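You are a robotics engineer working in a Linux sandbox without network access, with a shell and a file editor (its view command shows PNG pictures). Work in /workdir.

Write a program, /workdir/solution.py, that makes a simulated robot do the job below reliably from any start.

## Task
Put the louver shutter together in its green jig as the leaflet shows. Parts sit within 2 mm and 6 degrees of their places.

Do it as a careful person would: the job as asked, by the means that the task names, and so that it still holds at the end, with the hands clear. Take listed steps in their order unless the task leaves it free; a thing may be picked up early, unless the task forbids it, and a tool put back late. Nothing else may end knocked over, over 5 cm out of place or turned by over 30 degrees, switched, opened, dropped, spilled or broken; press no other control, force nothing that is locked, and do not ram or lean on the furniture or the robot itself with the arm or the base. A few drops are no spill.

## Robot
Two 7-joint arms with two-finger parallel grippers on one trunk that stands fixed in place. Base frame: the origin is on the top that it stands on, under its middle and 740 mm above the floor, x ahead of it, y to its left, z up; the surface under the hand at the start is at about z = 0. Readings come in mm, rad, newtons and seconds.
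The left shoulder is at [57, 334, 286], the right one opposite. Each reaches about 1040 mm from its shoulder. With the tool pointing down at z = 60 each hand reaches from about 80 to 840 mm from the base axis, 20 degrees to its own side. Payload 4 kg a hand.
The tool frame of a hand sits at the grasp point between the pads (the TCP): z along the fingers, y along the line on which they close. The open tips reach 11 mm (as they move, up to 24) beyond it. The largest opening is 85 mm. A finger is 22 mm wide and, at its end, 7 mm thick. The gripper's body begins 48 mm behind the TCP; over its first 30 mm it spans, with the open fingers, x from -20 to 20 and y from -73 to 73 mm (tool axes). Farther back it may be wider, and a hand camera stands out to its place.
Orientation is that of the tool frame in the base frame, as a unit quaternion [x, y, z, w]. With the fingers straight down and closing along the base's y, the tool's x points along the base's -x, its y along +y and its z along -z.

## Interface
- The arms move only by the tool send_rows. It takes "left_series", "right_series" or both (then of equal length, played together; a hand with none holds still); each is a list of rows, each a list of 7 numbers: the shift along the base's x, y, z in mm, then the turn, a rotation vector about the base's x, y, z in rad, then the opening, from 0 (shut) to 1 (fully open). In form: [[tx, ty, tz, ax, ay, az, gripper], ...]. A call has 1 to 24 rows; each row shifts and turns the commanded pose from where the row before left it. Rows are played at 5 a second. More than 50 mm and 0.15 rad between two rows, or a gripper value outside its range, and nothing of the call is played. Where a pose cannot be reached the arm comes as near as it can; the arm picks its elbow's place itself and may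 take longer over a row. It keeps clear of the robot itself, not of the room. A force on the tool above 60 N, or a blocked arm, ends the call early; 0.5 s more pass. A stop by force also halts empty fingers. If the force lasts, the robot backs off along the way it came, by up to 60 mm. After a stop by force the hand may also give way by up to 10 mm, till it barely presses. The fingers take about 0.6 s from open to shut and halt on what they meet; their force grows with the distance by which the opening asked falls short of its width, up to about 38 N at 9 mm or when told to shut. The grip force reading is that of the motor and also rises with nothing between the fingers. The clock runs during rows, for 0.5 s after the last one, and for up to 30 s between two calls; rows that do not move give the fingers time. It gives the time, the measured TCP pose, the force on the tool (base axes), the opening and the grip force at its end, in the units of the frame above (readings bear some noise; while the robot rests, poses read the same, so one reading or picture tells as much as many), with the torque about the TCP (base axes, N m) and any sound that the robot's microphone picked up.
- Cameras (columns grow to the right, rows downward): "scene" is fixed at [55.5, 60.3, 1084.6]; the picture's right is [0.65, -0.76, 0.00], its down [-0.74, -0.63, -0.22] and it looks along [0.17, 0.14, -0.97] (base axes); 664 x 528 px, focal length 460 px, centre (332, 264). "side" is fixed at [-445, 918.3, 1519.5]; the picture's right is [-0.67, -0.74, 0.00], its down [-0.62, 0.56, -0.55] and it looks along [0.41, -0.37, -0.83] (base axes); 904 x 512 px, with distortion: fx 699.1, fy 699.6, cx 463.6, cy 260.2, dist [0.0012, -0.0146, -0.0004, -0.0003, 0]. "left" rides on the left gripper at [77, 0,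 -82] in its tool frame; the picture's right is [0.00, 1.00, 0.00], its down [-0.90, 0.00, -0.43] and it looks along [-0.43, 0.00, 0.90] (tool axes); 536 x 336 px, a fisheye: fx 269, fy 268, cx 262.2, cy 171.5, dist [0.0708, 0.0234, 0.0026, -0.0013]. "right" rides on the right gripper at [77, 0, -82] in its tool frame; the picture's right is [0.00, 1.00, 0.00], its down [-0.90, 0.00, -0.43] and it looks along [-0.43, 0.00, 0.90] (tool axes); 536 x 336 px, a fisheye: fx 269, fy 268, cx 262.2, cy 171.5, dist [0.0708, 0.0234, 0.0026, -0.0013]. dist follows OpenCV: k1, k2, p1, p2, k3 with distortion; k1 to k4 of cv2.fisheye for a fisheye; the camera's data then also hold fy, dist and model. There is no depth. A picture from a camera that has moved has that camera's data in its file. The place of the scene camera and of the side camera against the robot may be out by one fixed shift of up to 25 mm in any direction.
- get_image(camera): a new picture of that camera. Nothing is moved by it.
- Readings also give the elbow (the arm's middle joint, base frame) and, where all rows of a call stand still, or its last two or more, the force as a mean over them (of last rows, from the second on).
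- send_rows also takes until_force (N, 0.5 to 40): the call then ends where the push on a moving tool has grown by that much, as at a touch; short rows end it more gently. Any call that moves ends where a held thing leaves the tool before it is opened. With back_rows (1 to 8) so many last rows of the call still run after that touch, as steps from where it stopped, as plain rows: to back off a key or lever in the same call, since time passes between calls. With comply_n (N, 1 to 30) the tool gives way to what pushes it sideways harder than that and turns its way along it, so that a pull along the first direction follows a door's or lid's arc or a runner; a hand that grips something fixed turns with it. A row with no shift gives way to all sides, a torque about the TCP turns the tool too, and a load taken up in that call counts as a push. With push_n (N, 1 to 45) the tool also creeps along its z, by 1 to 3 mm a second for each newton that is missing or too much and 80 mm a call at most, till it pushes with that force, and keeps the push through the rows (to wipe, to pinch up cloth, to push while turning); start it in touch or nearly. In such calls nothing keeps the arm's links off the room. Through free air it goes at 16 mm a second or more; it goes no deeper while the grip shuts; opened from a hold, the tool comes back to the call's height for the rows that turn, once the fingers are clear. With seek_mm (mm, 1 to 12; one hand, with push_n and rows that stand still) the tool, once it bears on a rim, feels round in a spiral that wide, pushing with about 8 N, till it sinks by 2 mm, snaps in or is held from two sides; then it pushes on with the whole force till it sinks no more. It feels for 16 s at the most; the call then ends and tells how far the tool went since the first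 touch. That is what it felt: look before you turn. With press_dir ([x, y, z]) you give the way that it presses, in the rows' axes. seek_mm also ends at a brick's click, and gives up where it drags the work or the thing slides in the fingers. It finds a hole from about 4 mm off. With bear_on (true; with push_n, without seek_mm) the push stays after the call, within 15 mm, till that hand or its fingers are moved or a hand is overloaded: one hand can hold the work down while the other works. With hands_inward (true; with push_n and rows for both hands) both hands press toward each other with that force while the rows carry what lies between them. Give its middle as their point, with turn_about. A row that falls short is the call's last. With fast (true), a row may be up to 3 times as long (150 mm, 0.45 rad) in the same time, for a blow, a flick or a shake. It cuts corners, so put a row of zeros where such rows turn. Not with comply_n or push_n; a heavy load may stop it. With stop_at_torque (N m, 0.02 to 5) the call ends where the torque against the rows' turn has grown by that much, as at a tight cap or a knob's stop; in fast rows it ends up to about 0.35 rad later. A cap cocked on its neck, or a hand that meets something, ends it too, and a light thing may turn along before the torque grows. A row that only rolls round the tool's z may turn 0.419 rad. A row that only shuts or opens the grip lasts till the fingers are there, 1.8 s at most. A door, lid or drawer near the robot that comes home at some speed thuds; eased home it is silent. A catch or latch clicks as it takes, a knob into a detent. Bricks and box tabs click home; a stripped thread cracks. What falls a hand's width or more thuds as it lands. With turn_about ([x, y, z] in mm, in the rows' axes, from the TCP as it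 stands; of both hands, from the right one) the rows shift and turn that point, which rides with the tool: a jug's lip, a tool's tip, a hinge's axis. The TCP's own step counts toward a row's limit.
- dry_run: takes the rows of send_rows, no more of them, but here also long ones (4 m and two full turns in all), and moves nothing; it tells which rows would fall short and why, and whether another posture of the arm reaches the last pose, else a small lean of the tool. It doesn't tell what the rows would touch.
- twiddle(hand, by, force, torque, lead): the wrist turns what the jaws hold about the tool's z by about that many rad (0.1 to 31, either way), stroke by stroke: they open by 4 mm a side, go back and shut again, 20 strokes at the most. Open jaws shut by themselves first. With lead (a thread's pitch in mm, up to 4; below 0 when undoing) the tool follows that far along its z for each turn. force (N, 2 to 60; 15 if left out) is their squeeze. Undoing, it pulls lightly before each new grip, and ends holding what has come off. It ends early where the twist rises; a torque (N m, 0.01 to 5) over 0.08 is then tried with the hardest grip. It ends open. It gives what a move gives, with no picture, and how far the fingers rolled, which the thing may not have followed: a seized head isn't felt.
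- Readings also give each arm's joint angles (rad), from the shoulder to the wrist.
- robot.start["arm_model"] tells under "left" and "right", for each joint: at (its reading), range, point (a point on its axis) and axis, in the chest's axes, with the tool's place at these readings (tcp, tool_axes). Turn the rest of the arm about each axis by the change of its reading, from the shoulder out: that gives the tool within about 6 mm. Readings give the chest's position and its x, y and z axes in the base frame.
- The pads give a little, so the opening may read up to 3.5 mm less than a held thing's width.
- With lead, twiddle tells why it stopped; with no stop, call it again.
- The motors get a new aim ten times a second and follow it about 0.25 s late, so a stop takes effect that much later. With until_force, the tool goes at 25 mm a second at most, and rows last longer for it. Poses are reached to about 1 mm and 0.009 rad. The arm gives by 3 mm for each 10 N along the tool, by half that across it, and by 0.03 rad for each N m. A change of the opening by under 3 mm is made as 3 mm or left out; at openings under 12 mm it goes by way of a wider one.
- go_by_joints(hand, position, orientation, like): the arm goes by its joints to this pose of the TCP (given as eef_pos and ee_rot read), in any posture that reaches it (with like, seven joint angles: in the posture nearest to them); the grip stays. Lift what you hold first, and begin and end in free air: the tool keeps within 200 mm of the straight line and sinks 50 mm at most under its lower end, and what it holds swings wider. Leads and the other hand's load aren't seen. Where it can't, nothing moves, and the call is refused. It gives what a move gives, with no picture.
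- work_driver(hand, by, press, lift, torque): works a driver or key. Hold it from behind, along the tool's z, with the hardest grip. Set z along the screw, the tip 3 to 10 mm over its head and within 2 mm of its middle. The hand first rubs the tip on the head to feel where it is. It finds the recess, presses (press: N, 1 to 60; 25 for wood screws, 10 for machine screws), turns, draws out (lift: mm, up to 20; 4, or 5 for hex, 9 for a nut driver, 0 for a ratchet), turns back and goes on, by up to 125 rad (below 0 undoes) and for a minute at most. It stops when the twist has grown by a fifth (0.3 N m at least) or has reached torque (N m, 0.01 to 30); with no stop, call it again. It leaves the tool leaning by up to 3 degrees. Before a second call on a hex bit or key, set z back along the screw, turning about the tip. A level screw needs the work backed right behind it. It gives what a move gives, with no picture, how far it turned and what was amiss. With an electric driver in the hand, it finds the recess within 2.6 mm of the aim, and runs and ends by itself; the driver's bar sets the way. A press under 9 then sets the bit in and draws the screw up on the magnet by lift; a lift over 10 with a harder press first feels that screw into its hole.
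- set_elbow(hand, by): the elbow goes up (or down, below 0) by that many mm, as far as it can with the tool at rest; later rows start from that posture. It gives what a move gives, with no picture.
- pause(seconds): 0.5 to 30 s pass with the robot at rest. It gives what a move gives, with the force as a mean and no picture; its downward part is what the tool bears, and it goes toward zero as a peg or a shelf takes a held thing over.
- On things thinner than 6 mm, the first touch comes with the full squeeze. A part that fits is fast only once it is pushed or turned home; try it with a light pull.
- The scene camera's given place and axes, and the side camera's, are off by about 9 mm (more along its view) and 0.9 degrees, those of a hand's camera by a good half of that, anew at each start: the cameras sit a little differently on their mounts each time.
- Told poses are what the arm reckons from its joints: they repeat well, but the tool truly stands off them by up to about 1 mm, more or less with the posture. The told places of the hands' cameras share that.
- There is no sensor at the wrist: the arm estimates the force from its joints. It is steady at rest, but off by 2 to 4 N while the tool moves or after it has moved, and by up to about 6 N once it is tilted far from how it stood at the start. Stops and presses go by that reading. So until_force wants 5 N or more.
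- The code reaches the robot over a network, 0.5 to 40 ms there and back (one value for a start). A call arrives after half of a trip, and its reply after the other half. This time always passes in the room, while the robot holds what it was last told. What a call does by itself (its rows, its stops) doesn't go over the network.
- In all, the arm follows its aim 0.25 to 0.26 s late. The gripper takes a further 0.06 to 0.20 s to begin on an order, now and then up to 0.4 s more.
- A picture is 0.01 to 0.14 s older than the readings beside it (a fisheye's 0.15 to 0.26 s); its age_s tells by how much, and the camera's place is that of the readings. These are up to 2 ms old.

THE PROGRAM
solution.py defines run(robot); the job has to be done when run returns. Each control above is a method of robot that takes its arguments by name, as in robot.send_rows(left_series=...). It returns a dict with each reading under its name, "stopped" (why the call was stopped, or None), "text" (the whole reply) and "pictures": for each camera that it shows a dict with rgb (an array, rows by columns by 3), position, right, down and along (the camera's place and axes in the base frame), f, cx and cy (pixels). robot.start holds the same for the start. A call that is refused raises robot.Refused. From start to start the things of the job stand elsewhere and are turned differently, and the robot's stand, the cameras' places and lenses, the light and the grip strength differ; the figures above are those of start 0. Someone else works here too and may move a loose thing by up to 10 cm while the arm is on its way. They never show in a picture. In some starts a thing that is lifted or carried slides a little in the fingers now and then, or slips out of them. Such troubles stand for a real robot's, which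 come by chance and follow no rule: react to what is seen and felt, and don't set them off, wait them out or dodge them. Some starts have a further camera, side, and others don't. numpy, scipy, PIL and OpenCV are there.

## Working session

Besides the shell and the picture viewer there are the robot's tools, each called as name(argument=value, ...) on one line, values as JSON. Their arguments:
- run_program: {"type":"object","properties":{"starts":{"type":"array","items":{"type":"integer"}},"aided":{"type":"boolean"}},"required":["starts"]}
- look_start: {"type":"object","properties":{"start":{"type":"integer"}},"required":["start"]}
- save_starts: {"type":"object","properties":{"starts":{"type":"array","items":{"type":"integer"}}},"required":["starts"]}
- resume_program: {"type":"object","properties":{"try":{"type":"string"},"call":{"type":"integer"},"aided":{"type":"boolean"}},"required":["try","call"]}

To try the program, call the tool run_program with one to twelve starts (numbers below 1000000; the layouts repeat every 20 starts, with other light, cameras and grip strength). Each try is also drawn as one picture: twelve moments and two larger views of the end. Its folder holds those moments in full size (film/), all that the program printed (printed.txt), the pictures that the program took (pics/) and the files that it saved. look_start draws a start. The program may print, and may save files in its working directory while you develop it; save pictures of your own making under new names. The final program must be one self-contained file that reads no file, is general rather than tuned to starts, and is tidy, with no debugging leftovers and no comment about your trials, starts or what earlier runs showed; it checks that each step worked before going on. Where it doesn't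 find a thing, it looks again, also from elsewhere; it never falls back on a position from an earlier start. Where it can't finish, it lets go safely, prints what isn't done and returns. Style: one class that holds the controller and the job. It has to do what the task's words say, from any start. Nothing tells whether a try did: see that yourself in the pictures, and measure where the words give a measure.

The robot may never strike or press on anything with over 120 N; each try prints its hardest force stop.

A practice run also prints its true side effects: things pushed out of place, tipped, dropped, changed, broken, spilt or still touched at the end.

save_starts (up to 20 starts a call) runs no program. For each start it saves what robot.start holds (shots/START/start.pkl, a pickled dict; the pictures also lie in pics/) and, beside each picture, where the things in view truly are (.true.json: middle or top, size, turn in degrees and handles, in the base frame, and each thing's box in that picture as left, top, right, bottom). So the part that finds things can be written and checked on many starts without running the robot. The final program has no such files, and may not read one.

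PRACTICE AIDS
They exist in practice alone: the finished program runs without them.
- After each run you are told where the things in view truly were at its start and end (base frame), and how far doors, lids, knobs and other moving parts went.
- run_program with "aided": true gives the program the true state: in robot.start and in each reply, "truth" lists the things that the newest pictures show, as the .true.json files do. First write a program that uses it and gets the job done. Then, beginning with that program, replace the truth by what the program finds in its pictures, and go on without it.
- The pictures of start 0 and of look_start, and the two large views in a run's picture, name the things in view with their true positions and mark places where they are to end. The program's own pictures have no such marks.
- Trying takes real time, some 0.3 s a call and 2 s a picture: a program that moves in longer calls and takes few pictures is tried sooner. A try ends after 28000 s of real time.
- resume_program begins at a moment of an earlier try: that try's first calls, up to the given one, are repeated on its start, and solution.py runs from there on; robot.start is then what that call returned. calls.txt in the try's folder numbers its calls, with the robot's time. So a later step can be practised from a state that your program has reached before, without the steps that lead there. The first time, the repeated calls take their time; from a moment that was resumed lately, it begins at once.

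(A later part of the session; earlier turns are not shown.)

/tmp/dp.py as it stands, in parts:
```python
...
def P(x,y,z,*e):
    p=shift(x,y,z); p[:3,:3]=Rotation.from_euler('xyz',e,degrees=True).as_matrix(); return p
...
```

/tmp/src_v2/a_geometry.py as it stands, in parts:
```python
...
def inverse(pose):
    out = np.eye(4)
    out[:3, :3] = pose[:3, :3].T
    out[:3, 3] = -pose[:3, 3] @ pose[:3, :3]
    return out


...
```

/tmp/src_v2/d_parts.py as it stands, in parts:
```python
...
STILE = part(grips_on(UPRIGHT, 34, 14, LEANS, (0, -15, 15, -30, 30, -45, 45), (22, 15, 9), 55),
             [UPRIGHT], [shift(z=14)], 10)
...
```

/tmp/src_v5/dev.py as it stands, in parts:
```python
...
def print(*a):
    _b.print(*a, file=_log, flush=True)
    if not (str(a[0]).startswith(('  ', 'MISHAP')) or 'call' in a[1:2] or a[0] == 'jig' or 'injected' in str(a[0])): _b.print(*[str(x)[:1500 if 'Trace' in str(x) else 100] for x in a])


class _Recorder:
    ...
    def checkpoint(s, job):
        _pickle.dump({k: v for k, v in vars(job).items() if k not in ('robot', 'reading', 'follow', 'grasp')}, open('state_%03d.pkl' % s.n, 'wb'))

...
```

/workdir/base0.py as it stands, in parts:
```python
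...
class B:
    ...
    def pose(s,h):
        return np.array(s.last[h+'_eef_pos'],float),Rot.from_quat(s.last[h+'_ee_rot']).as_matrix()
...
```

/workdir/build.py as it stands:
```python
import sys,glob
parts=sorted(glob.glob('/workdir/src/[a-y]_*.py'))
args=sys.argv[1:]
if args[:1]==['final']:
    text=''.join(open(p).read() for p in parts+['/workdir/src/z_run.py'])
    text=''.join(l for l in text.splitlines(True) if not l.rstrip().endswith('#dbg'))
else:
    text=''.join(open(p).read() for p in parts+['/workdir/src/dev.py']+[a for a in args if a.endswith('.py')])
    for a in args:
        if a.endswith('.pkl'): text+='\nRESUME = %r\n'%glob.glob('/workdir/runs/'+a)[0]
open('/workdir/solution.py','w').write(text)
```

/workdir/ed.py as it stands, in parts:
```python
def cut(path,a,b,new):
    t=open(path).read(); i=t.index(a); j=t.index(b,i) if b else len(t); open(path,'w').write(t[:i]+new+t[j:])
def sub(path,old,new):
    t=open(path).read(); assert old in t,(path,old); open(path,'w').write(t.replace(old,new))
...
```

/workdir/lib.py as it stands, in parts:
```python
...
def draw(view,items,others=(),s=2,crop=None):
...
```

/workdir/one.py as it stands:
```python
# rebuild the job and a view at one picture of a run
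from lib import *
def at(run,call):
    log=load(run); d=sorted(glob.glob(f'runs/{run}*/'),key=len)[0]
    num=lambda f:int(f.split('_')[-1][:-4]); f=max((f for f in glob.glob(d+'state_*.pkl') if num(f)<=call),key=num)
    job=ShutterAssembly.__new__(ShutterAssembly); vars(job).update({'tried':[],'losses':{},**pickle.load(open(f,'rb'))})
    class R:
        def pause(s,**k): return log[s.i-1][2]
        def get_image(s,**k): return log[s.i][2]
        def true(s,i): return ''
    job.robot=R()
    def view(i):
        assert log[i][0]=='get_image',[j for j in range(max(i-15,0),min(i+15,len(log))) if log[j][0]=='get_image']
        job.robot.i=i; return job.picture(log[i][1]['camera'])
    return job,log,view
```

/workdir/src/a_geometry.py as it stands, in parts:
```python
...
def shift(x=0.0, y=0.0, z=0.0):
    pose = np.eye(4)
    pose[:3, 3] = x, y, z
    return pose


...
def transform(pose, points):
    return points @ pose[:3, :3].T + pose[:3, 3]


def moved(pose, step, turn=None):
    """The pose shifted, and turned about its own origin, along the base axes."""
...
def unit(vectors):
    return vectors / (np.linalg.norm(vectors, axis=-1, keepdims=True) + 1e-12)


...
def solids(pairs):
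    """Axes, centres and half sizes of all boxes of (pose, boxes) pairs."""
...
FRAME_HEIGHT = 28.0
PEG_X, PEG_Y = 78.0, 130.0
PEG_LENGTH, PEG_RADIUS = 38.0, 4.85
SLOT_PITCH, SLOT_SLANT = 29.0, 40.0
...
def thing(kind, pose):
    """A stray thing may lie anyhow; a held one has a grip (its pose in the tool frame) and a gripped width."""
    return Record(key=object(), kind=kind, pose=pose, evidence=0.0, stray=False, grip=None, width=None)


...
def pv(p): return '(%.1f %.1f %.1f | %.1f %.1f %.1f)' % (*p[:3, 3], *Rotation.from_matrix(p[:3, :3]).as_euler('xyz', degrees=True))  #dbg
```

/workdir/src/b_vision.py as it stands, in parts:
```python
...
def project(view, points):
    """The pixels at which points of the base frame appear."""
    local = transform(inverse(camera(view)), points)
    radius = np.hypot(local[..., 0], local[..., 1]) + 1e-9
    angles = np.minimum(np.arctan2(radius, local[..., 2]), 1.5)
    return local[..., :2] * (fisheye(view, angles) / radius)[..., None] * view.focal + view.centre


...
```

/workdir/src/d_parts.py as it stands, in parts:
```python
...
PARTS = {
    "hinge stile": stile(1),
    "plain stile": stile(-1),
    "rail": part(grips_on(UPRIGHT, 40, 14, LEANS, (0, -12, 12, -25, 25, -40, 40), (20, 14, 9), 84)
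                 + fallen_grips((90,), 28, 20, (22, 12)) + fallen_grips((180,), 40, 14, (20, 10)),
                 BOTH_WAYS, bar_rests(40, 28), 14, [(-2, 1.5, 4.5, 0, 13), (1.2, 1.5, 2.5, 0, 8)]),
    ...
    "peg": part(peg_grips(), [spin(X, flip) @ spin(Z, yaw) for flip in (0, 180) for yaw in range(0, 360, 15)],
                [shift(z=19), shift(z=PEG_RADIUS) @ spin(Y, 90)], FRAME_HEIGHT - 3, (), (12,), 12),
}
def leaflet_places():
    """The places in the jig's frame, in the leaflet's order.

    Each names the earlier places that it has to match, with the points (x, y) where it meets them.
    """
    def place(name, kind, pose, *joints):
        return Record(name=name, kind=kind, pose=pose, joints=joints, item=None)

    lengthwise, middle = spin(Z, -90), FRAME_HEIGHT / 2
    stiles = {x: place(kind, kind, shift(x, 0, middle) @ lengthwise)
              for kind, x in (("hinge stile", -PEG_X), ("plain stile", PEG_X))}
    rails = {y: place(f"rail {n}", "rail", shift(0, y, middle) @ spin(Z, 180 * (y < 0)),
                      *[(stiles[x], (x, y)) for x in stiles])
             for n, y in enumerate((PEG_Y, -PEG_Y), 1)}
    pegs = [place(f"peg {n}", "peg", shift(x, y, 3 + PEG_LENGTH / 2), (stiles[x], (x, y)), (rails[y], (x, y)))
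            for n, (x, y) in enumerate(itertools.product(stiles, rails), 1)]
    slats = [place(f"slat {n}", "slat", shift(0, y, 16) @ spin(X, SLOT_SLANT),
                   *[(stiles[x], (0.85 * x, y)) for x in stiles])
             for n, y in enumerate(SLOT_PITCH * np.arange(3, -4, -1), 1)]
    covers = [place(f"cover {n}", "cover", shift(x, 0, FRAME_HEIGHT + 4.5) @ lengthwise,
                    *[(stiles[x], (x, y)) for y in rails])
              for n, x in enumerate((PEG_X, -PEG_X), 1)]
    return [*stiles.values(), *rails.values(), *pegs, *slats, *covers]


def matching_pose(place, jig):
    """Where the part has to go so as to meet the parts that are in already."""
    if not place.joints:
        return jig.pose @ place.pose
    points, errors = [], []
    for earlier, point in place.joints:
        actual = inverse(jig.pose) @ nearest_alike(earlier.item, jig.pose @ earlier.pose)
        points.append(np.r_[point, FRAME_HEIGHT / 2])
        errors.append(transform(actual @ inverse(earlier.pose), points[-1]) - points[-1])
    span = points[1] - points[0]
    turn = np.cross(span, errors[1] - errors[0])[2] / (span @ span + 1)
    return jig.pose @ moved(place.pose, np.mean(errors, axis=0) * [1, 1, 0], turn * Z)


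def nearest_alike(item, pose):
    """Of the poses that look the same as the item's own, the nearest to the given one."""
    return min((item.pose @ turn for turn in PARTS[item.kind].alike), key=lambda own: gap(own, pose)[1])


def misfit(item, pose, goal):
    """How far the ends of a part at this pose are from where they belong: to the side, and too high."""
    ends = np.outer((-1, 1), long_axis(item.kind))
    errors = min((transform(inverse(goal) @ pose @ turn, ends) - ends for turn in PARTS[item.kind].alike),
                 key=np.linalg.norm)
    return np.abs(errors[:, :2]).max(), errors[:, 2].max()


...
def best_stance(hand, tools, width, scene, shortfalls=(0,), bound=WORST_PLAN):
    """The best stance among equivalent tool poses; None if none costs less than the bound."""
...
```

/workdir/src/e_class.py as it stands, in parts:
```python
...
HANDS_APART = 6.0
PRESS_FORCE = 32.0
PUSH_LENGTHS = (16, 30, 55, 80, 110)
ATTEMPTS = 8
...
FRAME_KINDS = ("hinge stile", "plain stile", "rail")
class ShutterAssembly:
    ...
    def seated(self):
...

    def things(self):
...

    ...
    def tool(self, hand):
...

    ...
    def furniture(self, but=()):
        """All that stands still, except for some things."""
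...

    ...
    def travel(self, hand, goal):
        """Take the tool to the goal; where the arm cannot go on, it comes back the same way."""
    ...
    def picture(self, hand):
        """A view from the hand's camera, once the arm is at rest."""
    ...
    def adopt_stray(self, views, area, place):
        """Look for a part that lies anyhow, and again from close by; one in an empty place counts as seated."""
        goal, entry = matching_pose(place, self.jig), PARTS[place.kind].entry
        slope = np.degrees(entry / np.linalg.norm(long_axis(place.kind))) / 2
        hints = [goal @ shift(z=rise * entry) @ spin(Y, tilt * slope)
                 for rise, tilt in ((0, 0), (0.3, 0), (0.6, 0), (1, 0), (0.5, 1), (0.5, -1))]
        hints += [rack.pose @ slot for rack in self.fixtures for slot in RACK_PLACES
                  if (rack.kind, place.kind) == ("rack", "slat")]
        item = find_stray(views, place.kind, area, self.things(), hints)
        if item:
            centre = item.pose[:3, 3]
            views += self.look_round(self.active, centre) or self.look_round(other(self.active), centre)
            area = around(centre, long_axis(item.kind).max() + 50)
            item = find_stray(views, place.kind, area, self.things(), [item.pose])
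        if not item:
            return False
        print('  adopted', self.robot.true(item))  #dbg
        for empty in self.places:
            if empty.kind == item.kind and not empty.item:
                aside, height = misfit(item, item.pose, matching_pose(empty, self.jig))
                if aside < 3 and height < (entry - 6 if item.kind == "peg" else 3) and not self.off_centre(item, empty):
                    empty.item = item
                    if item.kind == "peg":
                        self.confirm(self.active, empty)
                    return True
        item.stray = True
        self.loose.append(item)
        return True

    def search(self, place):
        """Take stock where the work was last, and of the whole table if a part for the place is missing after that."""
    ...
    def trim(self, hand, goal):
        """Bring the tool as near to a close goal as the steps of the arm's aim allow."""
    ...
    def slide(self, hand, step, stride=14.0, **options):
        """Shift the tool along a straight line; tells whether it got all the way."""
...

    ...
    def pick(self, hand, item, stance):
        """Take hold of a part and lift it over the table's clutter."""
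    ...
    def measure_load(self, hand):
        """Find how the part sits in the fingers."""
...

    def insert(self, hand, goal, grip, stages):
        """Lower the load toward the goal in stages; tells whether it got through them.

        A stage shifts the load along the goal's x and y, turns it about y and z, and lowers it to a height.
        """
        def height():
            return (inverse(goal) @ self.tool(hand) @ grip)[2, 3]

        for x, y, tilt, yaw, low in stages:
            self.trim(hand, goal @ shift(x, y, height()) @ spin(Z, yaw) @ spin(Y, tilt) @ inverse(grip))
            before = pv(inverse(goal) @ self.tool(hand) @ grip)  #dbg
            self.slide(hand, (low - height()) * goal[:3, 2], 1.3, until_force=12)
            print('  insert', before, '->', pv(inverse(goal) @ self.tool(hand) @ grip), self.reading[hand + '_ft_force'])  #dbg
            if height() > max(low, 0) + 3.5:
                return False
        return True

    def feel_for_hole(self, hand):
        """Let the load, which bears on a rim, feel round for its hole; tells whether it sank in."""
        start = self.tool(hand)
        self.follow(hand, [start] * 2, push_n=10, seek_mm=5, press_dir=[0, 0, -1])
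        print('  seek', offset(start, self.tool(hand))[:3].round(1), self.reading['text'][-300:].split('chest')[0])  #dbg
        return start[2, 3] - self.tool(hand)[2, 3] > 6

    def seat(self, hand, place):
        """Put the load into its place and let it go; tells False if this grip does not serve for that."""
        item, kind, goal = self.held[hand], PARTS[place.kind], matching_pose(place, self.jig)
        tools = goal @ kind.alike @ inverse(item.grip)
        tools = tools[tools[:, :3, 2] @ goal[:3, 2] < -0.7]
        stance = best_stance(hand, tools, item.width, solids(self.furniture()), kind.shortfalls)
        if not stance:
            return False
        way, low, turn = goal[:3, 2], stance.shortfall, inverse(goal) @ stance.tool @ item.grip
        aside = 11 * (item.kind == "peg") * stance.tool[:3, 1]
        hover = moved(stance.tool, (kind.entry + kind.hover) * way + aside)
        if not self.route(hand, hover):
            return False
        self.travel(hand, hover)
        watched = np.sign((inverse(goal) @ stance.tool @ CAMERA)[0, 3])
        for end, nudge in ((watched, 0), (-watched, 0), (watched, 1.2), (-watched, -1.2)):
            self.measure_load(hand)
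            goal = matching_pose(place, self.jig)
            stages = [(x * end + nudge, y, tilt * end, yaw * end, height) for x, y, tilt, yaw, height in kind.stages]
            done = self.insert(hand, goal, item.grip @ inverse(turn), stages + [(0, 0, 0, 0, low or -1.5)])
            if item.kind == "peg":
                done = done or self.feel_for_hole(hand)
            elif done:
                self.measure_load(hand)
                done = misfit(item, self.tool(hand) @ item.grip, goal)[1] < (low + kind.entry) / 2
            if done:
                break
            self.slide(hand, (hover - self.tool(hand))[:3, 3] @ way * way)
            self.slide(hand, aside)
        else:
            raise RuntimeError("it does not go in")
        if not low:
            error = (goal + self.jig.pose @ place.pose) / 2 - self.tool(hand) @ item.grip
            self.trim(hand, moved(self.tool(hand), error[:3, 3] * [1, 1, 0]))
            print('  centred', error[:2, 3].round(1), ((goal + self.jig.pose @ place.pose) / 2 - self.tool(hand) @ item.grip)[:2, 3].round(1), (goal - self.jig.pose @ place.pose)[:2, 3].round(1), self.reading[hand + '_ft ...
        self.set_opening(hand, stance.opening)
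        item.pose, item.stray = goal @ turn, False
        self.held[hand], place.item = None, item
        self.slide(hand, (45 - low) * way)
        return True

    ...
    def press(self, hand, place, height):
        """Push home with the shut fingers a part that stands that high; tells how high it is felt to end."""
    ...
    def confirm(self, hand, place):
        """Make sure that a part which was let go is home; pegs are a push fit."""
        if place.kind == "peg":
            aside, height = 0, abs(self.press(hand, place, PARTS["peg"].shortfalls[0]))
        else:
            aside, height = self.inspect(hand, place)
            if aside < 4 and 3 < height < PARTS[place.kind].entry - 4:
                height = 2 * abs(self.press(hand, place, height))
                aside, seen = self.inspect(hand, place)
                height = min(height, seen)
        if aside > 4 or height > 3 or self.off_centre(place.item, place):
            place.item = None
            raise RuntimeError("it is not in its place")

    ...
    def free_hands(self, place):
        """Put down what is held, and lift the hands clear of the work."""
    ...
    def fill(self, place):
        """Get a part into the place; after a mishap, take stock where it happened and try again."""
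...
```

```bash
cd /workdir; grep -h -A9 "^peg . call" runs/033_start22/log.txt runs/035_start65/log.txt | grep "call\|in hand\|insert\|seek" | cut -c1-140 | head -50
```

```text
peg 1 call 287 right cost 0.6 0.0 grip (6.1 -1.6 28.4 | 180.0 15.0 -15.0) 19.7  cpu 0.6
  in hand 0.89 (0.1 0.2 -0.2 | 0.2 -0.4 0.0) 10.0 true-est [ 0.6 -0.5 -0.4] tilt 1
  insert (0.4 0.0 36.6 | 0.1 -0.3 -0.0) -> (0.7 -0.3 11.5 | 0.1 -0.3 -0.0) [-0.2, -0.8, 1.3]
peg 2 call 306 right cost 0.7 0.1 grip (5.5 3.2 28.4 | 180.0 15.0 30.0) 19.7  cpu 1.3
MISHAP at call 314 right (422.6 -95.8 105.9 | 179.7 15.6 118.8) {'peg'}
peg 2 call 327 left cost 0.9 0.0 grip (3.2 5.5 28.4 | -180.0 -15.0 -120.0) 19.7  cpu 0.4
  in hand 0.47 (-0.2 0.2 -0.2 | 0.5 -1.2 -0.0) 10.0 true-est [-0.4  0.4  0.2] tilt 1
  insert (-0.1 -0.5 36.6 | 0.0 -0.2 0.1) -> (-0.1 -0.7 22.6 | 0.0 -0.2 0.1) [-0.3, 0.6, 0.4]
  seek [ -1.2  -0.5 -19.4] 5.411, -1.745]
peg 3 call 355 left cost 0.1 0.0 grip (0.0 0.0 26.4 | -180.0 0.0 -135.0) 19.7  cpu 0.3
  in hand 0.8 (0.1 -0.0 0.4 | -0.2 -0.1 0.0) 10.0 true-est [-0.7 -1.2  0.2] tilt 0
  insert (0.1 -0.4 37.7 | 0.1 -0.2 -0.1) -> (0.3 0.0 22.5 | 0.1 -0.2 -0.1) [-1.3, -0.2, 0.7]
  seek [ -2.5   2.6 -18.7]  0.668, 1.541, -0.18, 1.379, 0.37]
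peg 4 call 378 left cost 16.3 0.2 grip (-19.6 -4.0 -0.0 | -90.0 0.0 -90.0) 48.0  cpu 1.0
  in hand 0.49 (0.2 0.1 -0.2 | 0.1 0.1 -0.0) 38.1 true-est [ 0.2 -0.3  0.2] tilt 90
peg 4 call 393 left cost 17.6 0.7 grip (-21.2 0.0 16.0 | 180.0 -90.0 0.0) 19.7 MEET (410.0 280.0 85.0 | 180.0 30.0 -90.0)(0.0 -0.0 -26.4 | 0
MISHAP at call 401 left (395.2 -183.0 73.2 | 179.8 -0.0 -0.5) {'peg'}
peg 4 call 416 left cost 19.9 0.8 grip (-21.2 0.0 -16.0 | -180.0 -90.0 0.0) 19.7 MEET (410.0 -280.0 85.0 | 0.0 60.0 -90.0)(0.0 -0.0 26.4 | 1
  in hand 0.9 (0.5 -0.3 0.6 | 0.2 0.8 -0.0) 9.6 true-est [-0.8  0.7  1.3] tilt 61
  in hand 0.8 (-0.4 -0.0 1.8 | 0.2 0.0 -0.0) 10.0 true-est [ 0.2  0.  -0.1] tilt 1
peg 1 call 193 right cost 0.6 0.0 grip (-6.3 0.0 28.4 | 180.0 -15.0 -0.0) 19.7  cpu 0.4
  in hand 0.41 (0.7 -0.5 -1.4 | 0.5 0.6 -0.0) 10.1 
  insert (0.1 -0.3 34.8 | -0.4 0.3 -0.3) -> (0.3 -0.1 11.6 | -0.3 0.3 -0.3) [-0.6, 0.7, -0.7]
peg 2 call 219 right cost 0.6 0.0 grip (3.2 5.5 28.4 | -180.0 15.0 60.0) 19.7  cpu 0.4
  in hand 0.88 (0.1 0.0 -0.6 | 0.5 0.2 0.0) 10.1 
  insert (0.2 -0.2 35.9 | -0.1 0.2 0.1) -> (0.0 -0.4 11.6 | -0.1 0.2 0.1) [0.3, 1.1, -0.2]
peg 3 call 239 right cost 0.5 0.0 grip (-0.0 0.0 26.4 | -180.0 0.0 -90.0) 19.7  cpu 0.3
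  in hand 0.75 (-0.4 0.0 0.0 | 0.0 -0.0 0.0) 9.4 
  insert (0.4 0.4 37.0 | -0.2 0.1 0.2) -> (1.0 1.2 23.9 | 0.2 0.0 0.2) [0.4, 1.5, 1.1]
  seek [ -1.4  -2.9 -20.5] .014, -2.967]
peg 4 call 264 right cost 0.0 0.0 grip (0.0 -0.0 26.4 | 180.0 0.0 -90.0) 19.7  cpu 0.2
  in hand 0.8 (-0.4 0.0 0.3 | -0.6 -0.3 0.0) 10.1 
  insert (0.9 0.1 36.7 | -0.1 -0.1 -0.2) -> (0.6 0.2 22.4 | -0.1 -0.1 -0.2) [0.0, 0.9, -1.0]
  seek [  0.   -1.5 -18.6] 12, 1.852, -0.009, 0.651, 0.541]
```

```bash
cd /workdir; cat > /tmp/pp.py <<'EOF'
exec(open('/tmp/dp.py').read().split('def dbg')[0])
from one import at
ims=[]
for run,c0,g in [('035_start60',251,(-1.6,-6.1,28.4,-180,15,-105)),('035_start65',239,(0,0,26.4,-180,0,-90)),('035_start65',264,(0,0,26.4,180,0,-90)),('033_start22',355,(0,0,26.4,-180,0,-135))]:
    job,log,view=at(run,c0)
    i=[i for i in range(c0+1,c0+40) if log[i][0]=='get_image'][1]; hand=log[i][1]['camera']
    v=view(i); job.picture=lambda h:v
    it=thing('peg',np.eye(4)); it.grip=inverse(P(*g)); it.width=9.7; job.held[hand]=it
    job.loose=[t for t in job.loose if t.kind!='peg']
    frame=[t for t in job.seated() if t.kind in FRAME_KINDS]; before=[t.pose for t in frame]
    job.measure_load(hand); print('drift',pv(v.drift.pose),[pv(inverse(b)@t.pose) for b,t in zip(before,frame)])
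    c=project(v,it.pose[:3,3]).astype(int)*5
    ims.append(draw(v,[it,job.jig]+frame,job.things(),5)[c[1]-350:c[1]+350,c[0]-230:c[0]+230])
cv2.imwrite('/tmp/a.png',np.hstack(ims))
EOF
python3 /tmp/pp.py
```

```text
  in hand 0.87 (-0.1 0.1 0.8 | 0.7 0.3 0.0) 10.0 
drift (-0.2 -0.3 -0.4 | 0.1 -0.0 -0.0) ['(-0.0 0.2 -0.0 | -0.0 0.0 0.0)', '(-0.6 0.6 -0.0 | -0.0 0.0 -0.0)', '(0.6 -0.3 0.0 | 0.0 0.0 0.0)', '(0.0 0.5 0.0 | -0.0 -0.0 -0.0)']
  in hand 0.75 (-0.4 0.0 0.0 | 0.0 -0.0 0.0) 9.4 
drift (0.4 -0.3 -0.5 | 0.0 0.0 -0.0) ['(-0.1 -0.2 -0.0 | 0.0 0.0 0.1)', '(-0.2 0.2 -0.0 | 0.0 -0.0 -0.1)', '(0.1 -0.1 -0.0 | 0.0 0.0 -0.2)', '(-0.0 -0.0 0.0 | 0.0 0.0 -0.0)']
  in hand 0.8 (-0.4 0.0 0.3 | -0.6 -0.3 0.0) 10.1 
drift (0.2 -0.2 -0.3 | 0.0 0.0 -0.0) ['(-0.2 -0.1 -0.0 | 0.0 0.0 -0.0)', '(0.8 0.0 -0.0 | -0.0 0.0 0.1)', '(0.0 0.0 0.0 | 0.0 0.0 -0.0)', '(0.7 -0.2 0.0 | -0.0 -0.0 -0.2)']
  in hand 0.8 (0.1 -0.0 0.4 | -0.3 -0.1 0.0) 10.0 
drift (-0.6 0.0 -0.1 | 0.0 -0.1 -0.0) ['(0.6 -0.1 -0.0 | 0.0 -0.0 0.0)', '(-0.2 -0.0 -0.0 | 0.0 -0.0 -0.1)', '(-0.2 -0.1 0.0 | 0.0 -0.0 0.1)', '(-0.0 0.0 0.0 | 0.0 0.0 0.0)']
```

View /tmp/a.png

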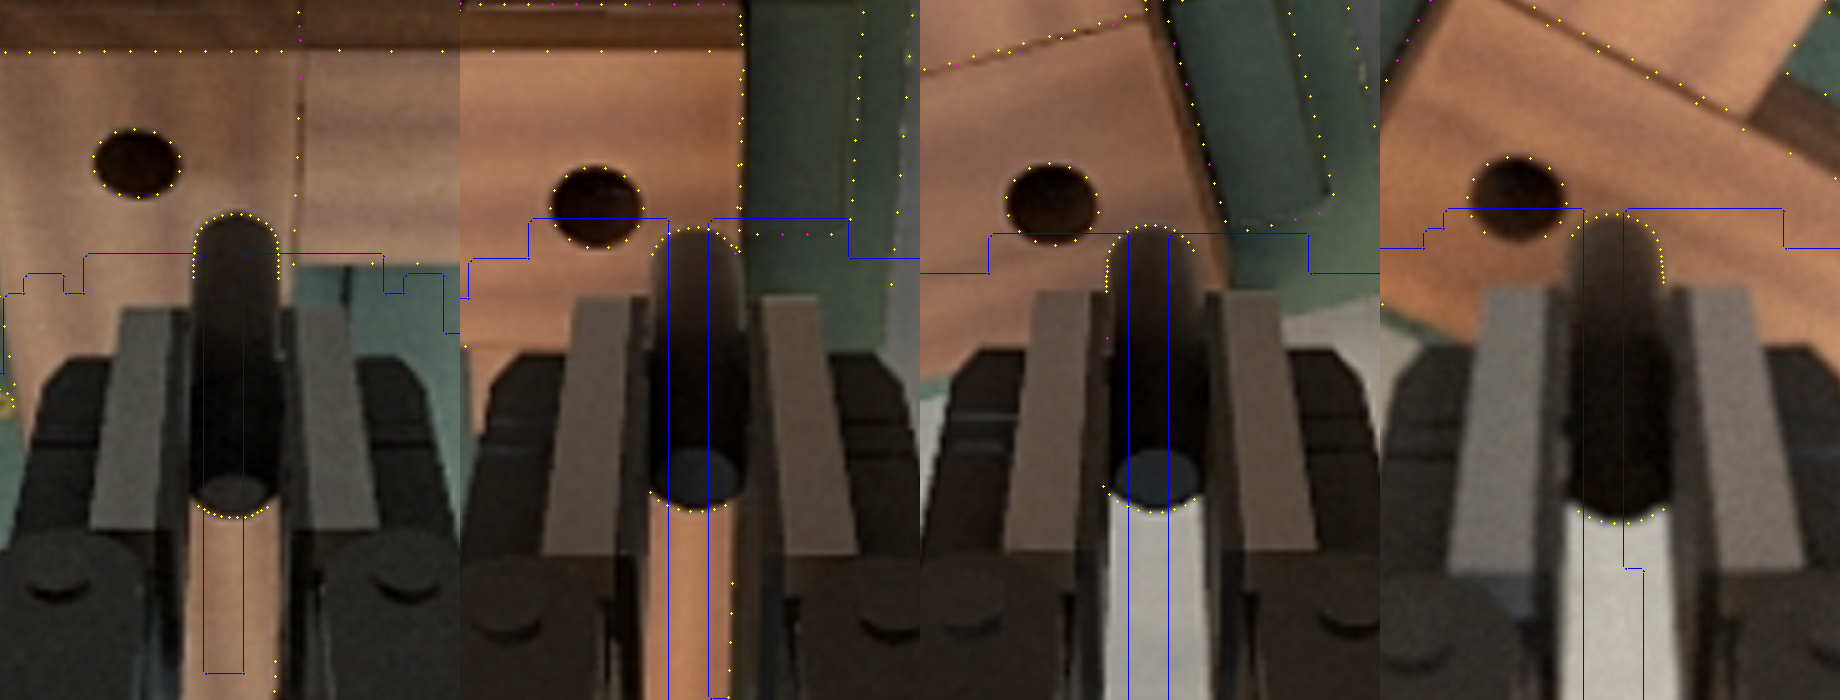

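```bash
cd /workdir; cat > exp/peg.py <<'EOF'

def experiment(job):
    place = next(p for p in job.places if not p.item)
    plan = job.plan(place); hand = plan.hand
    job.pick(hand, plan.item, plan.stance)
    item, kind, goal = job.held[hand], PARTS['peg'], matching_pose(place, job.jig)
    tools = goal @ kind.alike @ inverse(item.grip)
    tools = tools[tools[:, :3, 2] @ goal[:3, 2] < -0.7]
    stance = best_stance(hand, tools, item.width, solids(job.furniture()), kind.shortfalls)
    turn = inverse(goal) @ stance.tool @ item.grip
    aside = 11 * stance.tool[:3, 1]
    hover = moved(stance.tool, 37 * Z + aside)
    job.travel(hand, hover)
    def only(n): return matching_pose(Record(pose=place.pose, joints=[place.joints[n]] * 2), job.jig)
    def tr(): 
        job.picture(hand)
        print('truth', [(t['name'][-5:], t['centre'], t['tilt'], t['yaw']) for t in job.robot.truth if t['name'][-3:] in ('peg', 'ail') and np.linalg.norm(np.array(t['centre']) - goal[:3, 3]) < 100])
    def back():
        job.slide(hand, (hover - job.tool(hand))[2, 3] * Z); job.trim(hand, hover)
    for dx, dy in ((0, 0), (1, 0), (-1, 0), (0, 1), (0, -1), (1.8, 0), (-1.8, 0), (0, 1.8), (0, -1.8)):
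        job.measure_load(hand); grip = item.grip @ inverse(turn)
        print('  RAIL', dx, dy, 'stile-rail', (only(0) - only(1))[:2, 3].round(1))
        job.trim(hand, only(1) @ shift(dx, dy, 28) @ inverse(grip))
        b = pv(inverse(only(1)) @ job.tool(hand) @ grip)
        job.slide(hand, -9 * Z, 1.0, until_force=6)
        print('  ', b, pv(inverse(only(1)) @ job.tool(hand) @ grip), job.reading[hand + '_ft_force'], bool(job.reading['stopped']))
        back()
    for dx, dy in ((1.8, 0), (-1.8, 0), (0, 1.8), (0, -1.8), (1, 0), (0, 1), (0, 0)):
        job.measure_load(hand); grip = item.grip @ inverse(turn)
        print('  STILE', dx, dy, 'stile-rail', (only(0) - only(1))[:2, 3].round(1))
        if job.insert(hand, only(1), grip, [(0, 0, 0, 0, 28), (0, 0, 0, 0, 15)]):
            job.trim(hand, only(0) @ shift(dx, dy, 15) @ inverse(grip))
            b = pv(inverse(only(0)) @ job.tool(hand) @ grip)
            job.slide(hand, -9 * Z, 1.0, until_force=8)
            print('  ', b, pv(inverse(only(0)) @ job.tool(hand) @ grip), job.reading[hand + '_ft_force'], bool(job.reading['stopped']))
            tr()
        back()
EOF
python3 build.py exp/peg.py 035_start60/state_251.pkl
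```

```text
(no output)
```

resume_program(try="035_start60", call=251, aided=true)

```text
start 60: the program ran to its end; ended at 680 s after 201 calls; force stops 0; side effects: door peg0 is still touched; picture: runs/036_start60/film.png
truly, at the start (base frame, mm): hinge stile middle [205.0, 453.0, 14.0], turned 174.0 degrees; plain stile middle [284.0, 532.0, 14.0], turned 177.0 degrees; shutter rail middle [339.0, -200.0, 14.0], turned 176.0 degrees; cover strip middle [277.0, 590.0, 5.0], turned 0.0 degrees; shutter rail middle [520.0, -81.0, 14.0], turned -79.0 degrees; cover strip middle [319.0, 653.0, 5.0], turned 0.0 degrees; corner peg middle [336.0, -14.0, 19.0], turned 83.0 degrees; corner peg middle [262.0, 12.0, 19.0], turned 154.0 degrees; corner peg middle [366.0, -59.0, 19.0], turned 104.0 degrees; corner peg middle [349.0, 18.0, 19.0], turned -73.0 degrees; louver slat middle [202.0, -26.0, 22.0], turned -90.0 degrees; louver slat middle [202.0, -54.0, 22.0], turned -90.0 degrees; louver slat middle [202.0, -82.0, 22.0], turned -90.0 degrees; louver slat middle [202.0, -110.0, 22.0], turned -90.0 degrees; louver slat middle [202.0, -138.0, 22.0], turned -90.0 degrees; louver slat middle [202.0, -166.0, 22.0], turned -90.0 degrees
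truly, at the end (base frame, mm): hinge stile middle [156.0, 220.0, 26.0], turned -90.0 degrees; plain stile middle [315.0, 220.0, 26.0], turned -90.0 degrees; shutter rail middle [237.0, 90.0, 26.0], turned -90.0 degrees; cover strip middle [277.0, 590.0, 5.0], turned 0.0 degrees; shutter rail middle [237.0, 350.0, 26.0], turned 90.0 degrees; cover strip middle [319.0, 653.0, 5.0], turned 0.0 degrees; corner peg middle [316.0, 338.0, 70.0], turned 132.0 degrees; corner peg middle [159.0, 350.0, 34.0], turned 33.0 degrees; corner peg middle [366.0, -59.0, 19.0], turned 104.0 degrees; corner peg middle [158.0, 90.0, 34.0], turned -57.0 degrees; louver slat middle [202.0, -26.0, 22.0], turned -90.0 degrees; louver slat middle [202.0, -54.0, 22.0], turned -90.0 degrees; louver slat middle [202.0, -82.0, 22.0], turned -90.0 degrees; louver slat middle [202.0, -110.0, 22.0], turned -90.0 degrees; louver slat middle [202.0, -138.0, 22.0], turned -90.0 degrees; louver slat middle [202.0, -166.0, 22.0], turned -90.0 degrees
truth [(' rail', [237.0, 350.0, 26.0], 0, 90.0), ('r peg', [316.0, 350.0, 39.0], 3, 134.0)]
truth [(' rail', [236.0, 350.0, 26.0], 0, 90.0), ('r peg', [314.0, 350.0, 38.0], 3, 133.0)]
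truth [(' rail', [236.0, 351.0, 26.0], 0, 90.0), ('r peg', [314.0, 351.0, 40.0], 1, 133.0)]
truth [(' rail', [237.0, 350.0, 26.0], 0, 90.0), ('r peg', [314.0, 349.0, 39.0], 1, 133.0)]
truth [(' rail', [238.0, 350.0, 26.0], 0, 90.0), ('r peg', [316.0, 350.0, 40.0], 0, 132.0)]
truth [(' rail', [237.0, 350.0, 26.0], 0, 90.0), ('r peg', [315.0, 351.0, 38.0], 1, 132.0)]
truth [(' rail', [237.0, 350.0, 26.0], 0, 90.0), ('r peg', [315.0, 350.0, 39.0], 0, 132.0)]
calls 452 real 124 cpu 12 robot t 679.6
```

```bash
cd /workdir; grep -v "^   \[\|insert\|^truth" runs/036_start60/log.txt | cut -c1-150; grep insert runs/036_start60/log.txt | cut -c1-120
```

```text
  look 0.92 (335.1 -13.1 19.0 | 0.0 0.0 53.7) moved [-0.8  0.8 -0. ] true-est [-0.1 -1.3 -0. ] tilt 0
  gripped 10.0 21.3 [0.6, -2.2, -0.2] (0.3 0.2 -0.6 | -0.2 0.0 -0.0)
  in hand 0.88 (0.1 -0.1 -0.3 | -0.0 -0.5 -0.0) 10.0 true-est [-0.3 -0.5 -0.4] tilt 1
  RAIL 0 0 stile-rail [ 0.7 -0. ]
   (-0.1 -0.1 28.4 | 0.2 -0.1 0.2) (-0.2 -0.1 19.3 | 0.2 -0.1 0.2) [0.0, -1.3, 0.6] False
  in hand 0.88 (0.1 -0.1 0.4 | 0.2 -0.2 -0.0) 10.0 true-est [-0.  -0.8 -0. ] tilt 1
  RAIL 1 0 stile-rail [ 1.1 -0. ]
   (1.1 -0.4 28.0 | 0.1 0.2 0.2) (0.7 -0.4 19.0 | 0.2 0.2 0.2) [0.9, -1.0, -0.4] False
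  in hand 0.88 (-0.2 -0.0 -0.2 | 0.1 0.1 -0.0) 10.0 true-est [-0.4  0.1 -0.3] tilt 0
  RAIL -1 0 stile-rail [ 0.7 -0.1]
   (-1.0 -0.2 28.1 | 0.2 -0.2 -0.2) (-1.0 -0.1 18.7 | 0.2 -0.2 -0.1) [1.1, 0.2, 0.3] False
  in hand 0.88 (-0.1 -0.1 -0.1 | -0.0 0.1 -0.0) 10.0 true-est [-0.7 -0.5 -0.7] tilt 0
  RAIL 0 1 stile-rail [ 1.4 -0. ]
   (-0.3 1.1 28.7 | 0.3 -0.3 -0.2) (-0.2 1.7 19.1 | 0.3 -0.3 -0.2) [0.7, 0.6, 1.5] False
  in hand 0.88 (-0.2 0.0 0.2 | -0.1 0.1 -0.0) 10.0 true-est [-0.4 -0.7 -0.5] tilt 0
  RAIL 0 -1 stile-rail [ 1.8 -1.6]
   (0.3 -1.1 28.0 | 0.1 -0.1 -0.2) (0.1 -1.4 19.0 | -0.3 -0.3 -0.2) [0.8, 0.6, 0.5] False
  in hand 0.88 (0.2 -0.1 0.1 | 0.4 -0.1 -0.0) 10.0 true-est [-0.2 -0.  -0.4] tilt 0
  RAIL 1.8 0 stile-rail [ 2.  -1.1]
   (1.4 -0.5 28.2 | -0.1 0.1 -0.2) (1.7 -0.4 19.4 | -0.1 0.1 -0.2) [1.0, 0.5, -0.2] False
  in hand 0.88 (-0.1 -0.1 0.2 | 0.0 0.0 -0.0) 10.0 true-est [ 0.3 -0.4 -0.4] tilt 1
  RAIL -1.8 0 stile-rail [ 1.  -1.1]
   (-1.7 0.2 28.1 | -0.1 0.1 -0.2) (-1.7 0.3 25.8 | -0.1 0.1 -0.2) [0.3, -1.3, 0.8] True
  in hand 0.88 (-0.0 -0.1 -0.1 | 0.1 0.1 -0.0) 10.0 true-est [ 0.3  0.3 -0.9] tilt 1
  RAIL 0 1.8 stile-rail [ 1.  -1.1]
   (0.5 1.5 28.2 | -0.1 -0.3 -0.1) (0.2 1.5 19.3 | -0.1 -0.3 -0.1) [1.5, -0.8, 0.0] False
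  in hand 0.88 (0.2 -0.1 -0.0 | -0.1 0.0 -0.0) 10.0 true-est [ 0.  -0.4 -0.4] tilt 0
  RAIL 0 -1.8 stile-rail [ 1.3 -2.1]
   (-0.3 -1.8 27.7 | 0.1 -0.0 -0.2) (0.1 -2.0 25.8 | 0.1 -0.0 -0.2) [0.6, -0.5, 0.5] True
  in hand 0.88 (0.1 -0.1 0.0 | -0.8 0.0 -0.0) 10.0 true-est [-0.5  0.1 -0.2] tilt 0
  STILE 1.8 0 stile-rail [ 1.3 -2.3]
   (1.1 0.3 15.1 | -0.1 -0.1 0.2) (1.0 0.4 5.7 | -0.1 0.0 0.3) [1.2, -0.3, 0.0] False
  in hand 0.86 (-0.0 0.4 1.0 | 3.7 -0.7 -0.0) 10.0 true-est [ 0.   0.3 -0.9] tilt 3
  STILE -1.8 0 stile-rail [ 0.6 -1. ]
   (-1.3 0.3 14.6 | 0.3 -0.1 -0.0) (-1.6 0.0 5.4 | 0.4 -0.1 -0.1) [4.4, 0.3, -0.3] False
  in hand 0.87 (0.0 -0.4 -0.9 | -2.9 0.9 -0.0) 10.0 true-est [-0.2  0.1 -0.8] tilt 0
  STILE 0 1.8 stile-rail [ 0.5 -0.2]
   (-0.4 1.8 14.9 | -0.1 0.3 -0.1) (-0.3 1.3 6.6 | -0.2 0.2 -0.1) [1.6, -3.3, 1.2] False
  in hand 0.88 (-0.4 0.1 0.1 | -0.3 0.6 0.0) 10.0 true-est [-0.2  0.1 -0.7] tilt 1
  STILE 0 -1.8 stile-rail [ 0.9 -1. ]
   (-0.5 -1.4 15.3 | -0.1 0.1 -0.2) (-0.1 -1.1 5.9 | -0.1 0.1 -0.2) [0.7, -1.0, 2.1] False
  in hand 0.87 (0.2 -0.1 0.4 | 0.1 -0.2 -0.0) 10.0 true-est [-0.5  0.2 -1. ] tilt 0
  STILE 1 0 stile-rail [ 1.1 -1. ]
   (0.7 0.4 15.1 | -0.0 -0.0 -0.0) (0.9 0.1 6.7 | -0.5 -0.2 -0.1) [0.7, -0.6, 0.5] False
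  in hand 0.87 (-0.1 0.0 0.2 | 0.4 -0.2 0.0) 10.0 true-est [-0.4  0.1 -1.8] tilt 0
  STILE 0 1 stile-rail [ 0.6 -0.5]
   (0.4 1.4 14.5 | -0.1 -0.3 -0.0) (0.6 0.7 5.1 | -0.1 -0.3 -0.0) [0.7, -0.4, 0.3] False
  in hand 0.87 (-0.0 -0.1 -0.0 | -0.1 -0.1 -0.0) 10.0 true-est [-0.3  0.4 -0.9] tilt 0
  STILE 0 0 stile-rail [ 0.7 -0.3]
   (0.0 -0.4 14.8 | 0.1 -0.0 -0.0) (0.2 -0.2 6.3 | 0.1 -0.0 -0.0) [0.7, -1.8, -0.1] False
calls 452 real 124 cpu 12 robot t 679.6
  insert (-0.4 -0.4 37.3 | 0.1 0.2 -0.2) -> (-0.4 -0.1 27.7 | 0.1 0.2 -0.2) [1.2, -0.6, -0.3]
  insert (-0.4 -0.1 27.7 | 0.1 0.2 -0.2) -> (-0.5 0.0 15.4 | 0.1 0.1 -0.2) [1.4, -0.6, 0.1]
  insert (0.0 0.4 38.0 | 0.3 -0.0 -0.1) -> (0.5 0.4 27.1 | 0.3 0.1 -0.0) [1.5, -0.3, -0.1]
  insert (-0.3 -0.1 27.5 | 0.3 0.1 -0.1) -> (-0.6 -0.0 14.6 | 0.3 0.1 -0.0) [1.9, -0.3, -1.0]
  insert (-0.1 -0.4 38.3 | -0.1 0.2 -0.1) -> (-0.4 -0.5 28.4 | -0.1 0.3 -0.1) [1.1, -0.1, -0.5]
  insert (-0.4 -0.5 28.4 | -0.1 0.3 -0.1) -> (-0.3 -0.2 14.9 | -0.1 0.3 -0.1) [0.3, -0.1, 0.0]
  insert (-0.2 0.1 37.5 | -0.2 0.1 -0.0) -> (-0.3 0.2 27.7 | -0.2 0.1 -0.0) [0.6, -0.2, 1.5]
  insert (-0.3 0.2 27.7 | -0.2 0.1 -0.0) -> (-0.0 -0.1 15.2 | -0.2 0.1 -0.0) [1.4, -0.6, 2.4]
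  insert (-0.3 0.1 38.0 | 0.1 -0.0 -0.1) -> (-0.0 0.1 27.3 | 0.1 -0.0 -0.2) [0.1, -1.8, 1.0]
  insert (-0.0 0.1 27.3 | 0.1 -0.0 -0.2) -> (-0.0 0.1 14.6 | 0.1 -0.0 -0.1) [0.9, -1.2, 0.9]
  insert (0.2 0.5 37.0 | -0.1 -0.3 -0.0) -> (-0.1 0.6 28.5 | -0.1 -0.3 -0.0) [1.3, -0.3, 1.8]
  insert (0.3 -0.3 28.3 | -0.1 -0.3 -0.0) -> (0.6 -0.4 15.6 | -0.1 -0.3 -0.0) [0.4, 0.1, 0.5]
  insert (0.2 0.3 37.5 | 0.1 -0.0 -0.0) -> (0.0 0.2 28.1 | 0.1 -0.0 -0.0) [1.0, -1.2, 0.1]
  insert (0.0 0.2 28.1 | 0.1 -0.0 -0.0) -> (0.2 0.5 14.7 | 0.1 -0.0 -0.0) [1.0, -2.3, -0.1]
```

```bash
cd /workdir; python3 - <<'EOF'
from ed import *
cut(D,"def matching_pose(","def nearest_alike",'''def matching_pose(place, jig, joints=None):
    """Where the part has to go so as to meet the parts that are in already, at all joints or just at these."""
    if not place.joints:
        return jig.pose @ place.pose
    points, errors = [], []
    for earlier, point in joints or place.joints:
        actual = inverse(jig.pose) @ nearest_alike(earlier.item, jig.pose @ earlier.pose)
        points.append(np.r_[point, FRAME_HEIGHT / 2])
        errors.append(transform(actual @ inverse(earlier.pose), points[-1]) - points[-1])
    span = points[-1] - points[0]
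    turn = np.cross(span, errors[-1] - errors[0])[2] / (span @ span + 1)
    return jig.pose @ moved(place.pose, np.mean(errors, axis=0) * [1, 1, 0], turn * Z)


''')
sub(D,'''FRAME_HEIGHT - 3, (), (12,), 12),''','''FRAME_HEIGHT - PEG_FOOT,
                [(0, 0, 0, 0, 28), (0, 0, 0, 0, 16)], (6.5,), 12),''')
sub(D,"shift(x, y, 3 + PEG_LENGTH / 2)","shift(x, y, PEG_FOOT + PEG_LENGTH / 2)")
sub(A,"PEG_X, PEG_Y = 78.0, 130.0\n","PEG_X, PEG_Y, PEG_FOOT = 78.0, 130.0, 3.0\n")
sub(E,"def insert(self, hand, goal, grip, stages):","def insert(self, hand, goal, grip, stages, force=12):")
sub(E,"1.3, until_force=12)","1.3, until_force=force)")
cut(E,"    def feel_for_hole","    def seat(",'''    def insert_bar(self, hand, place, turn, low, end, nudge):
        """Lead a bar into its place with that end first, and look whether it followed the fingers."""
        item, kind, goal = self.held[hand], PARTS[place.kind], matching_pose(place, self.jig)
        stages = [(x * end + nudge, y, tilt * end, yaw * end, height) for x, y, tilt, yaw, height in kind.stages]
        if not self.insert(hand, goal, item.grip @ inverse(turn), stages + [(0, 0, 0, 0, low or -1.5)]):
            return False
        self.measure_load(hand)
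        return misfit(item, self.tool(hand) @ item.grip, goal)[1] < (low + kind.entry) / 2

    def insert_peg(self, hand, place, turn, low, nudge):
        """Lead a peg into the rail's hole and then, drawing the rail along, into the stile's."""
        grip, step = self.held[hand].grip @ inverse(turn), nudge * unit(self.tool(hand)[:3, 0] * [1, 1, 0])
        in_stile, in_rail = (moved(matching_pose(place, self.jig, [joint]), step) for joint in place.joints)
        return (self.insert(hand, in_rail, grip, PARTS["peg"].stages, PEG_FORCE)
                and self.insert(hand, in_stile, grip, [(0, 0, 0, 0, low)], PEG_FORCE))

''')
cut(E,"            goal = matching_pose(place, self.jig)\n            stages","            self.slide(hand, (hover",'''            if (self.insert_peg(hand, place, turn, low, nudge) if item.kind == "peg"
                    else self.insert_bar(hand, place, turn, low, end, nudge)):
                break
''')
sub(E,'''            raise RuntimeError("it does not go in")
''','''            raise RuntimeError("it does not go in")
        goal = matching_pose(place, self.jig)
''')
sub(E,"PRESS_FORCE = 32.0\n","PEG_FORCE = 7.0\nPRESS_FORCE = 32.0\n")
sub(E,'''abs(self.press(hand, place, PARTS["peg"].shortfalls[0]))''','''abs(self.press(hand, place, FRAME_HEIGHT / 2 - PEG_FOOT))''')
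sub(E,'''height < (entry - 6 if item.kind == "peg" else 3)''','''height < (7.5 if item.kind == "peg" else 3)''')
EOF
sed -n '/def seat(/,/return True/p' src/e_class.py; cat exp/next.py
```

```text
    def seat(self, hand, place):
        """Put the load into its place and let it go; tells False if this grip does not serve for that."""
        item, kind, goal = self.held[hand], PARTS[place.kind], matching_pose(place, self.jig)
        tools = goal @ kind.alike @ inverse(item.grip)
        tools = tools[tools[:, :3, 2] @ goal[:3, 2] < -0.7]
        stance = best_stance(hand, tools, item.width, solids(self.furniture()), kind.shortfalls)
        if not stance:
            return False
        way, low, turn = goal[:3, 2], stance.shortfall, inverse(goal) @ stance.tool @ item.grip
        aside = 11 * (item.kind == "peg") * stance.tool[:3, 1]
        hover = moved(stance.tool, (kind.entry + kind.hover) * way + aside)
        if not self.route(hand, hover):
            return False
        self.travel(hand, hover)
        watched = np.sign((inverse(goal) @ stance.tool @ CAMERA)[0, 3])
        for end, nudge in ((watched, 0), (-watched, 0), (watched, 1.2), (-watched, -1.2)):
            self.measure_load(hand)
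            if (self.insert_peg(hand, place, turn, low, nudge) if item.kind == "peg"
                    else self.insert_bar(hand, place, turn, low, end, nudge)):
                break
            self.slide(hand, (hover - self.tool(hand))[:3, 3] @ way * way)
            self.slide(hand, aside)
        else:
            raise RuntimeError("it does not go in")
        goal = matching_pose(place, self.jig)
        if not low:
            error = (goal + self.jig.pose @ place.pose) / 2 - self.tool(hand) @ item.grip
            self.trim(hand, moved(self.tool(hand), error[:3, 3] * [1, 1, 0]))
            print('  centred', error[:2, 3].round(1), ((goal + self.jig.pose @ place.pose) / 2 - self.tool(hand) @ item.grip)[:2, 3].round(1), (goal - self.jig.pose @ place.pose)[:2, 3].round(1), self.reading[hand + '_ft_force'])  #dbg
        self.set_opening(hand, stance.opening)
        item.pose, item.stray = goal @ turn, False
        self.held[hand], place.item = None, item
        self.slide(hand, (45 - low) * way)
        return True


def experiment(job):
    for place in [p for p in job.places if not p.item][:globals().get('N', 1)]:
        job.robot.checkpoint(job); job.fill(place)
```

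```bash
cd /workdir; cat > exp/again.py <<'EOF'

def experiment(job):
    todo = [p for p in job.places if not p.item][:globals().get('N', 2)]
    job.free_hands(todo[0]); job.search(todo[0])
    for place in todo:
        job.robot.checkpoint(job); job.fill(place)
EOF
ls runs/035_start60/*.pkl | tr '\n' ' '; python3 build.py exp/again.py 035_start60/state_282.pkl
```

```text
runs/035_start60/replies.pkl runs/035_start60/state_063.pkl runs/035_start60/state_107.pkl runs/035_start60/state_139.pkl runs/035_start60/state_176.pkl runs/035_start60/state_208.pkl runs/035_start60/state_234.pkl runs/035_start60/state_251.pkl runs/035_start60/state_282.pkl runs/035_start60/state_329.pkl runs/035_start60/state_376.pkl runs/035_start60/state_424.pkl runs/035_start60/state_470.pkl runs/035_start60/state_495.pkl runs/035_start60/state_523.pkl runs/035_start60/state_548.pkl 
```

resume_program(try="035_start60", call=282, aided=true)

```text
start 60: the program ran to its end; ended at 947 s after 283 calls; force stops 0; side effects: none; picture: runs/037_start60/film.png
truly, at the start (base frame, mm): hinge stile middle [205.0, 453.0, 14.0], turned 174.0 degrees; plain stile middle [284.0, 532.0, 14.0], turned 177.0 degrees; shutter rail middle [339.0, -200.0, 14.0], turned 176.0 degrees; cover strip middle [277.0, 590.0, 5.0], turned 0.0 degrees; shutter rail middle [520.0, -81.0, 14.0], turned -79.0 degrees; cover strip middle [319.0, 653.0, 5.0], turned 0.0 degrees; corner peg middle [336.0, -14.0, 19.0], turned 83.0 degrees; corner peg middle [262.0, 12.0, 19.0], turned 154.0 degrees; corner peg middle [366.0, -59.0, 19.0], turned 104.0 degrees; corner peg middle [349.0, 18.0, 19.0], turned -73.0 degrees; louver slat middle [202.0, -26.0, 22.0], turned -90.0 degrees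; louver slat middle [202.0, -54.0, 22.0], turned -90.0 degrees; louver slat middle [202.0, -82.0, 22.0], turned -90.0 degrees; louver slat middle [202.0, -110.0, 22.0], turned -90.0 degrees; louver slat middle [202.0, -138.0, 22.0], turned -90.0 degrees; louver slat middle [202.0, -166.0, 22.0], turned -90.0 degrees
truly, at the end (base frame, mm): hinge stile middle [156.0, 220.0, 26.0], turned -90.0 degrees; plain stile middle [315.0, 220.0, 26.0], turned -90.0 degrees; shutter rail middle [237.0, 90.0, 26.0], turned -90.0 degrees; cover strip middle [277.0, 590.0, 5.0], turned 0.0 degrees; shutter rail middle [237.0, 350.0, 26.0], turned 90.0 degrees; cover strip middle [319.0, 653.0, 5.0], turned 0.0 degrees; corner peg middle [316.0, 350.0, 34.0], turned -123.0 degrees; corner peg middle [159.0, 350.0, 34.0], turned 34.0 degrees; corner peg middle [315.0, 90.0, 34.0], turned 124.0 degrees; corner peg middle [159.0, 90.0, 34.0], turned -56.0 degrees; louver slat middle [202.0, -26.0, 22.0], turned -90.0 degrees; louver slat middle [202.0, -54.0, 22.0], turned -90.0 degrees; louver slat middle [202.0, -82.0, 22.0], turned -90.0 degrees; louver slat middle [202.0, -110.0, 22.0], turned -90.0 degrees; louver slat middle [202.0, -138.0, 22.0], turned -90.0 degrees; louver slat middle [202.0, -166.0, 22.0], turned -90.0 degrees
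peg 3: it does not go in
peg 3: it does not go in
peg 3: it does not go in
calls 565 real 170 cpu 29 robot t 946.6
```

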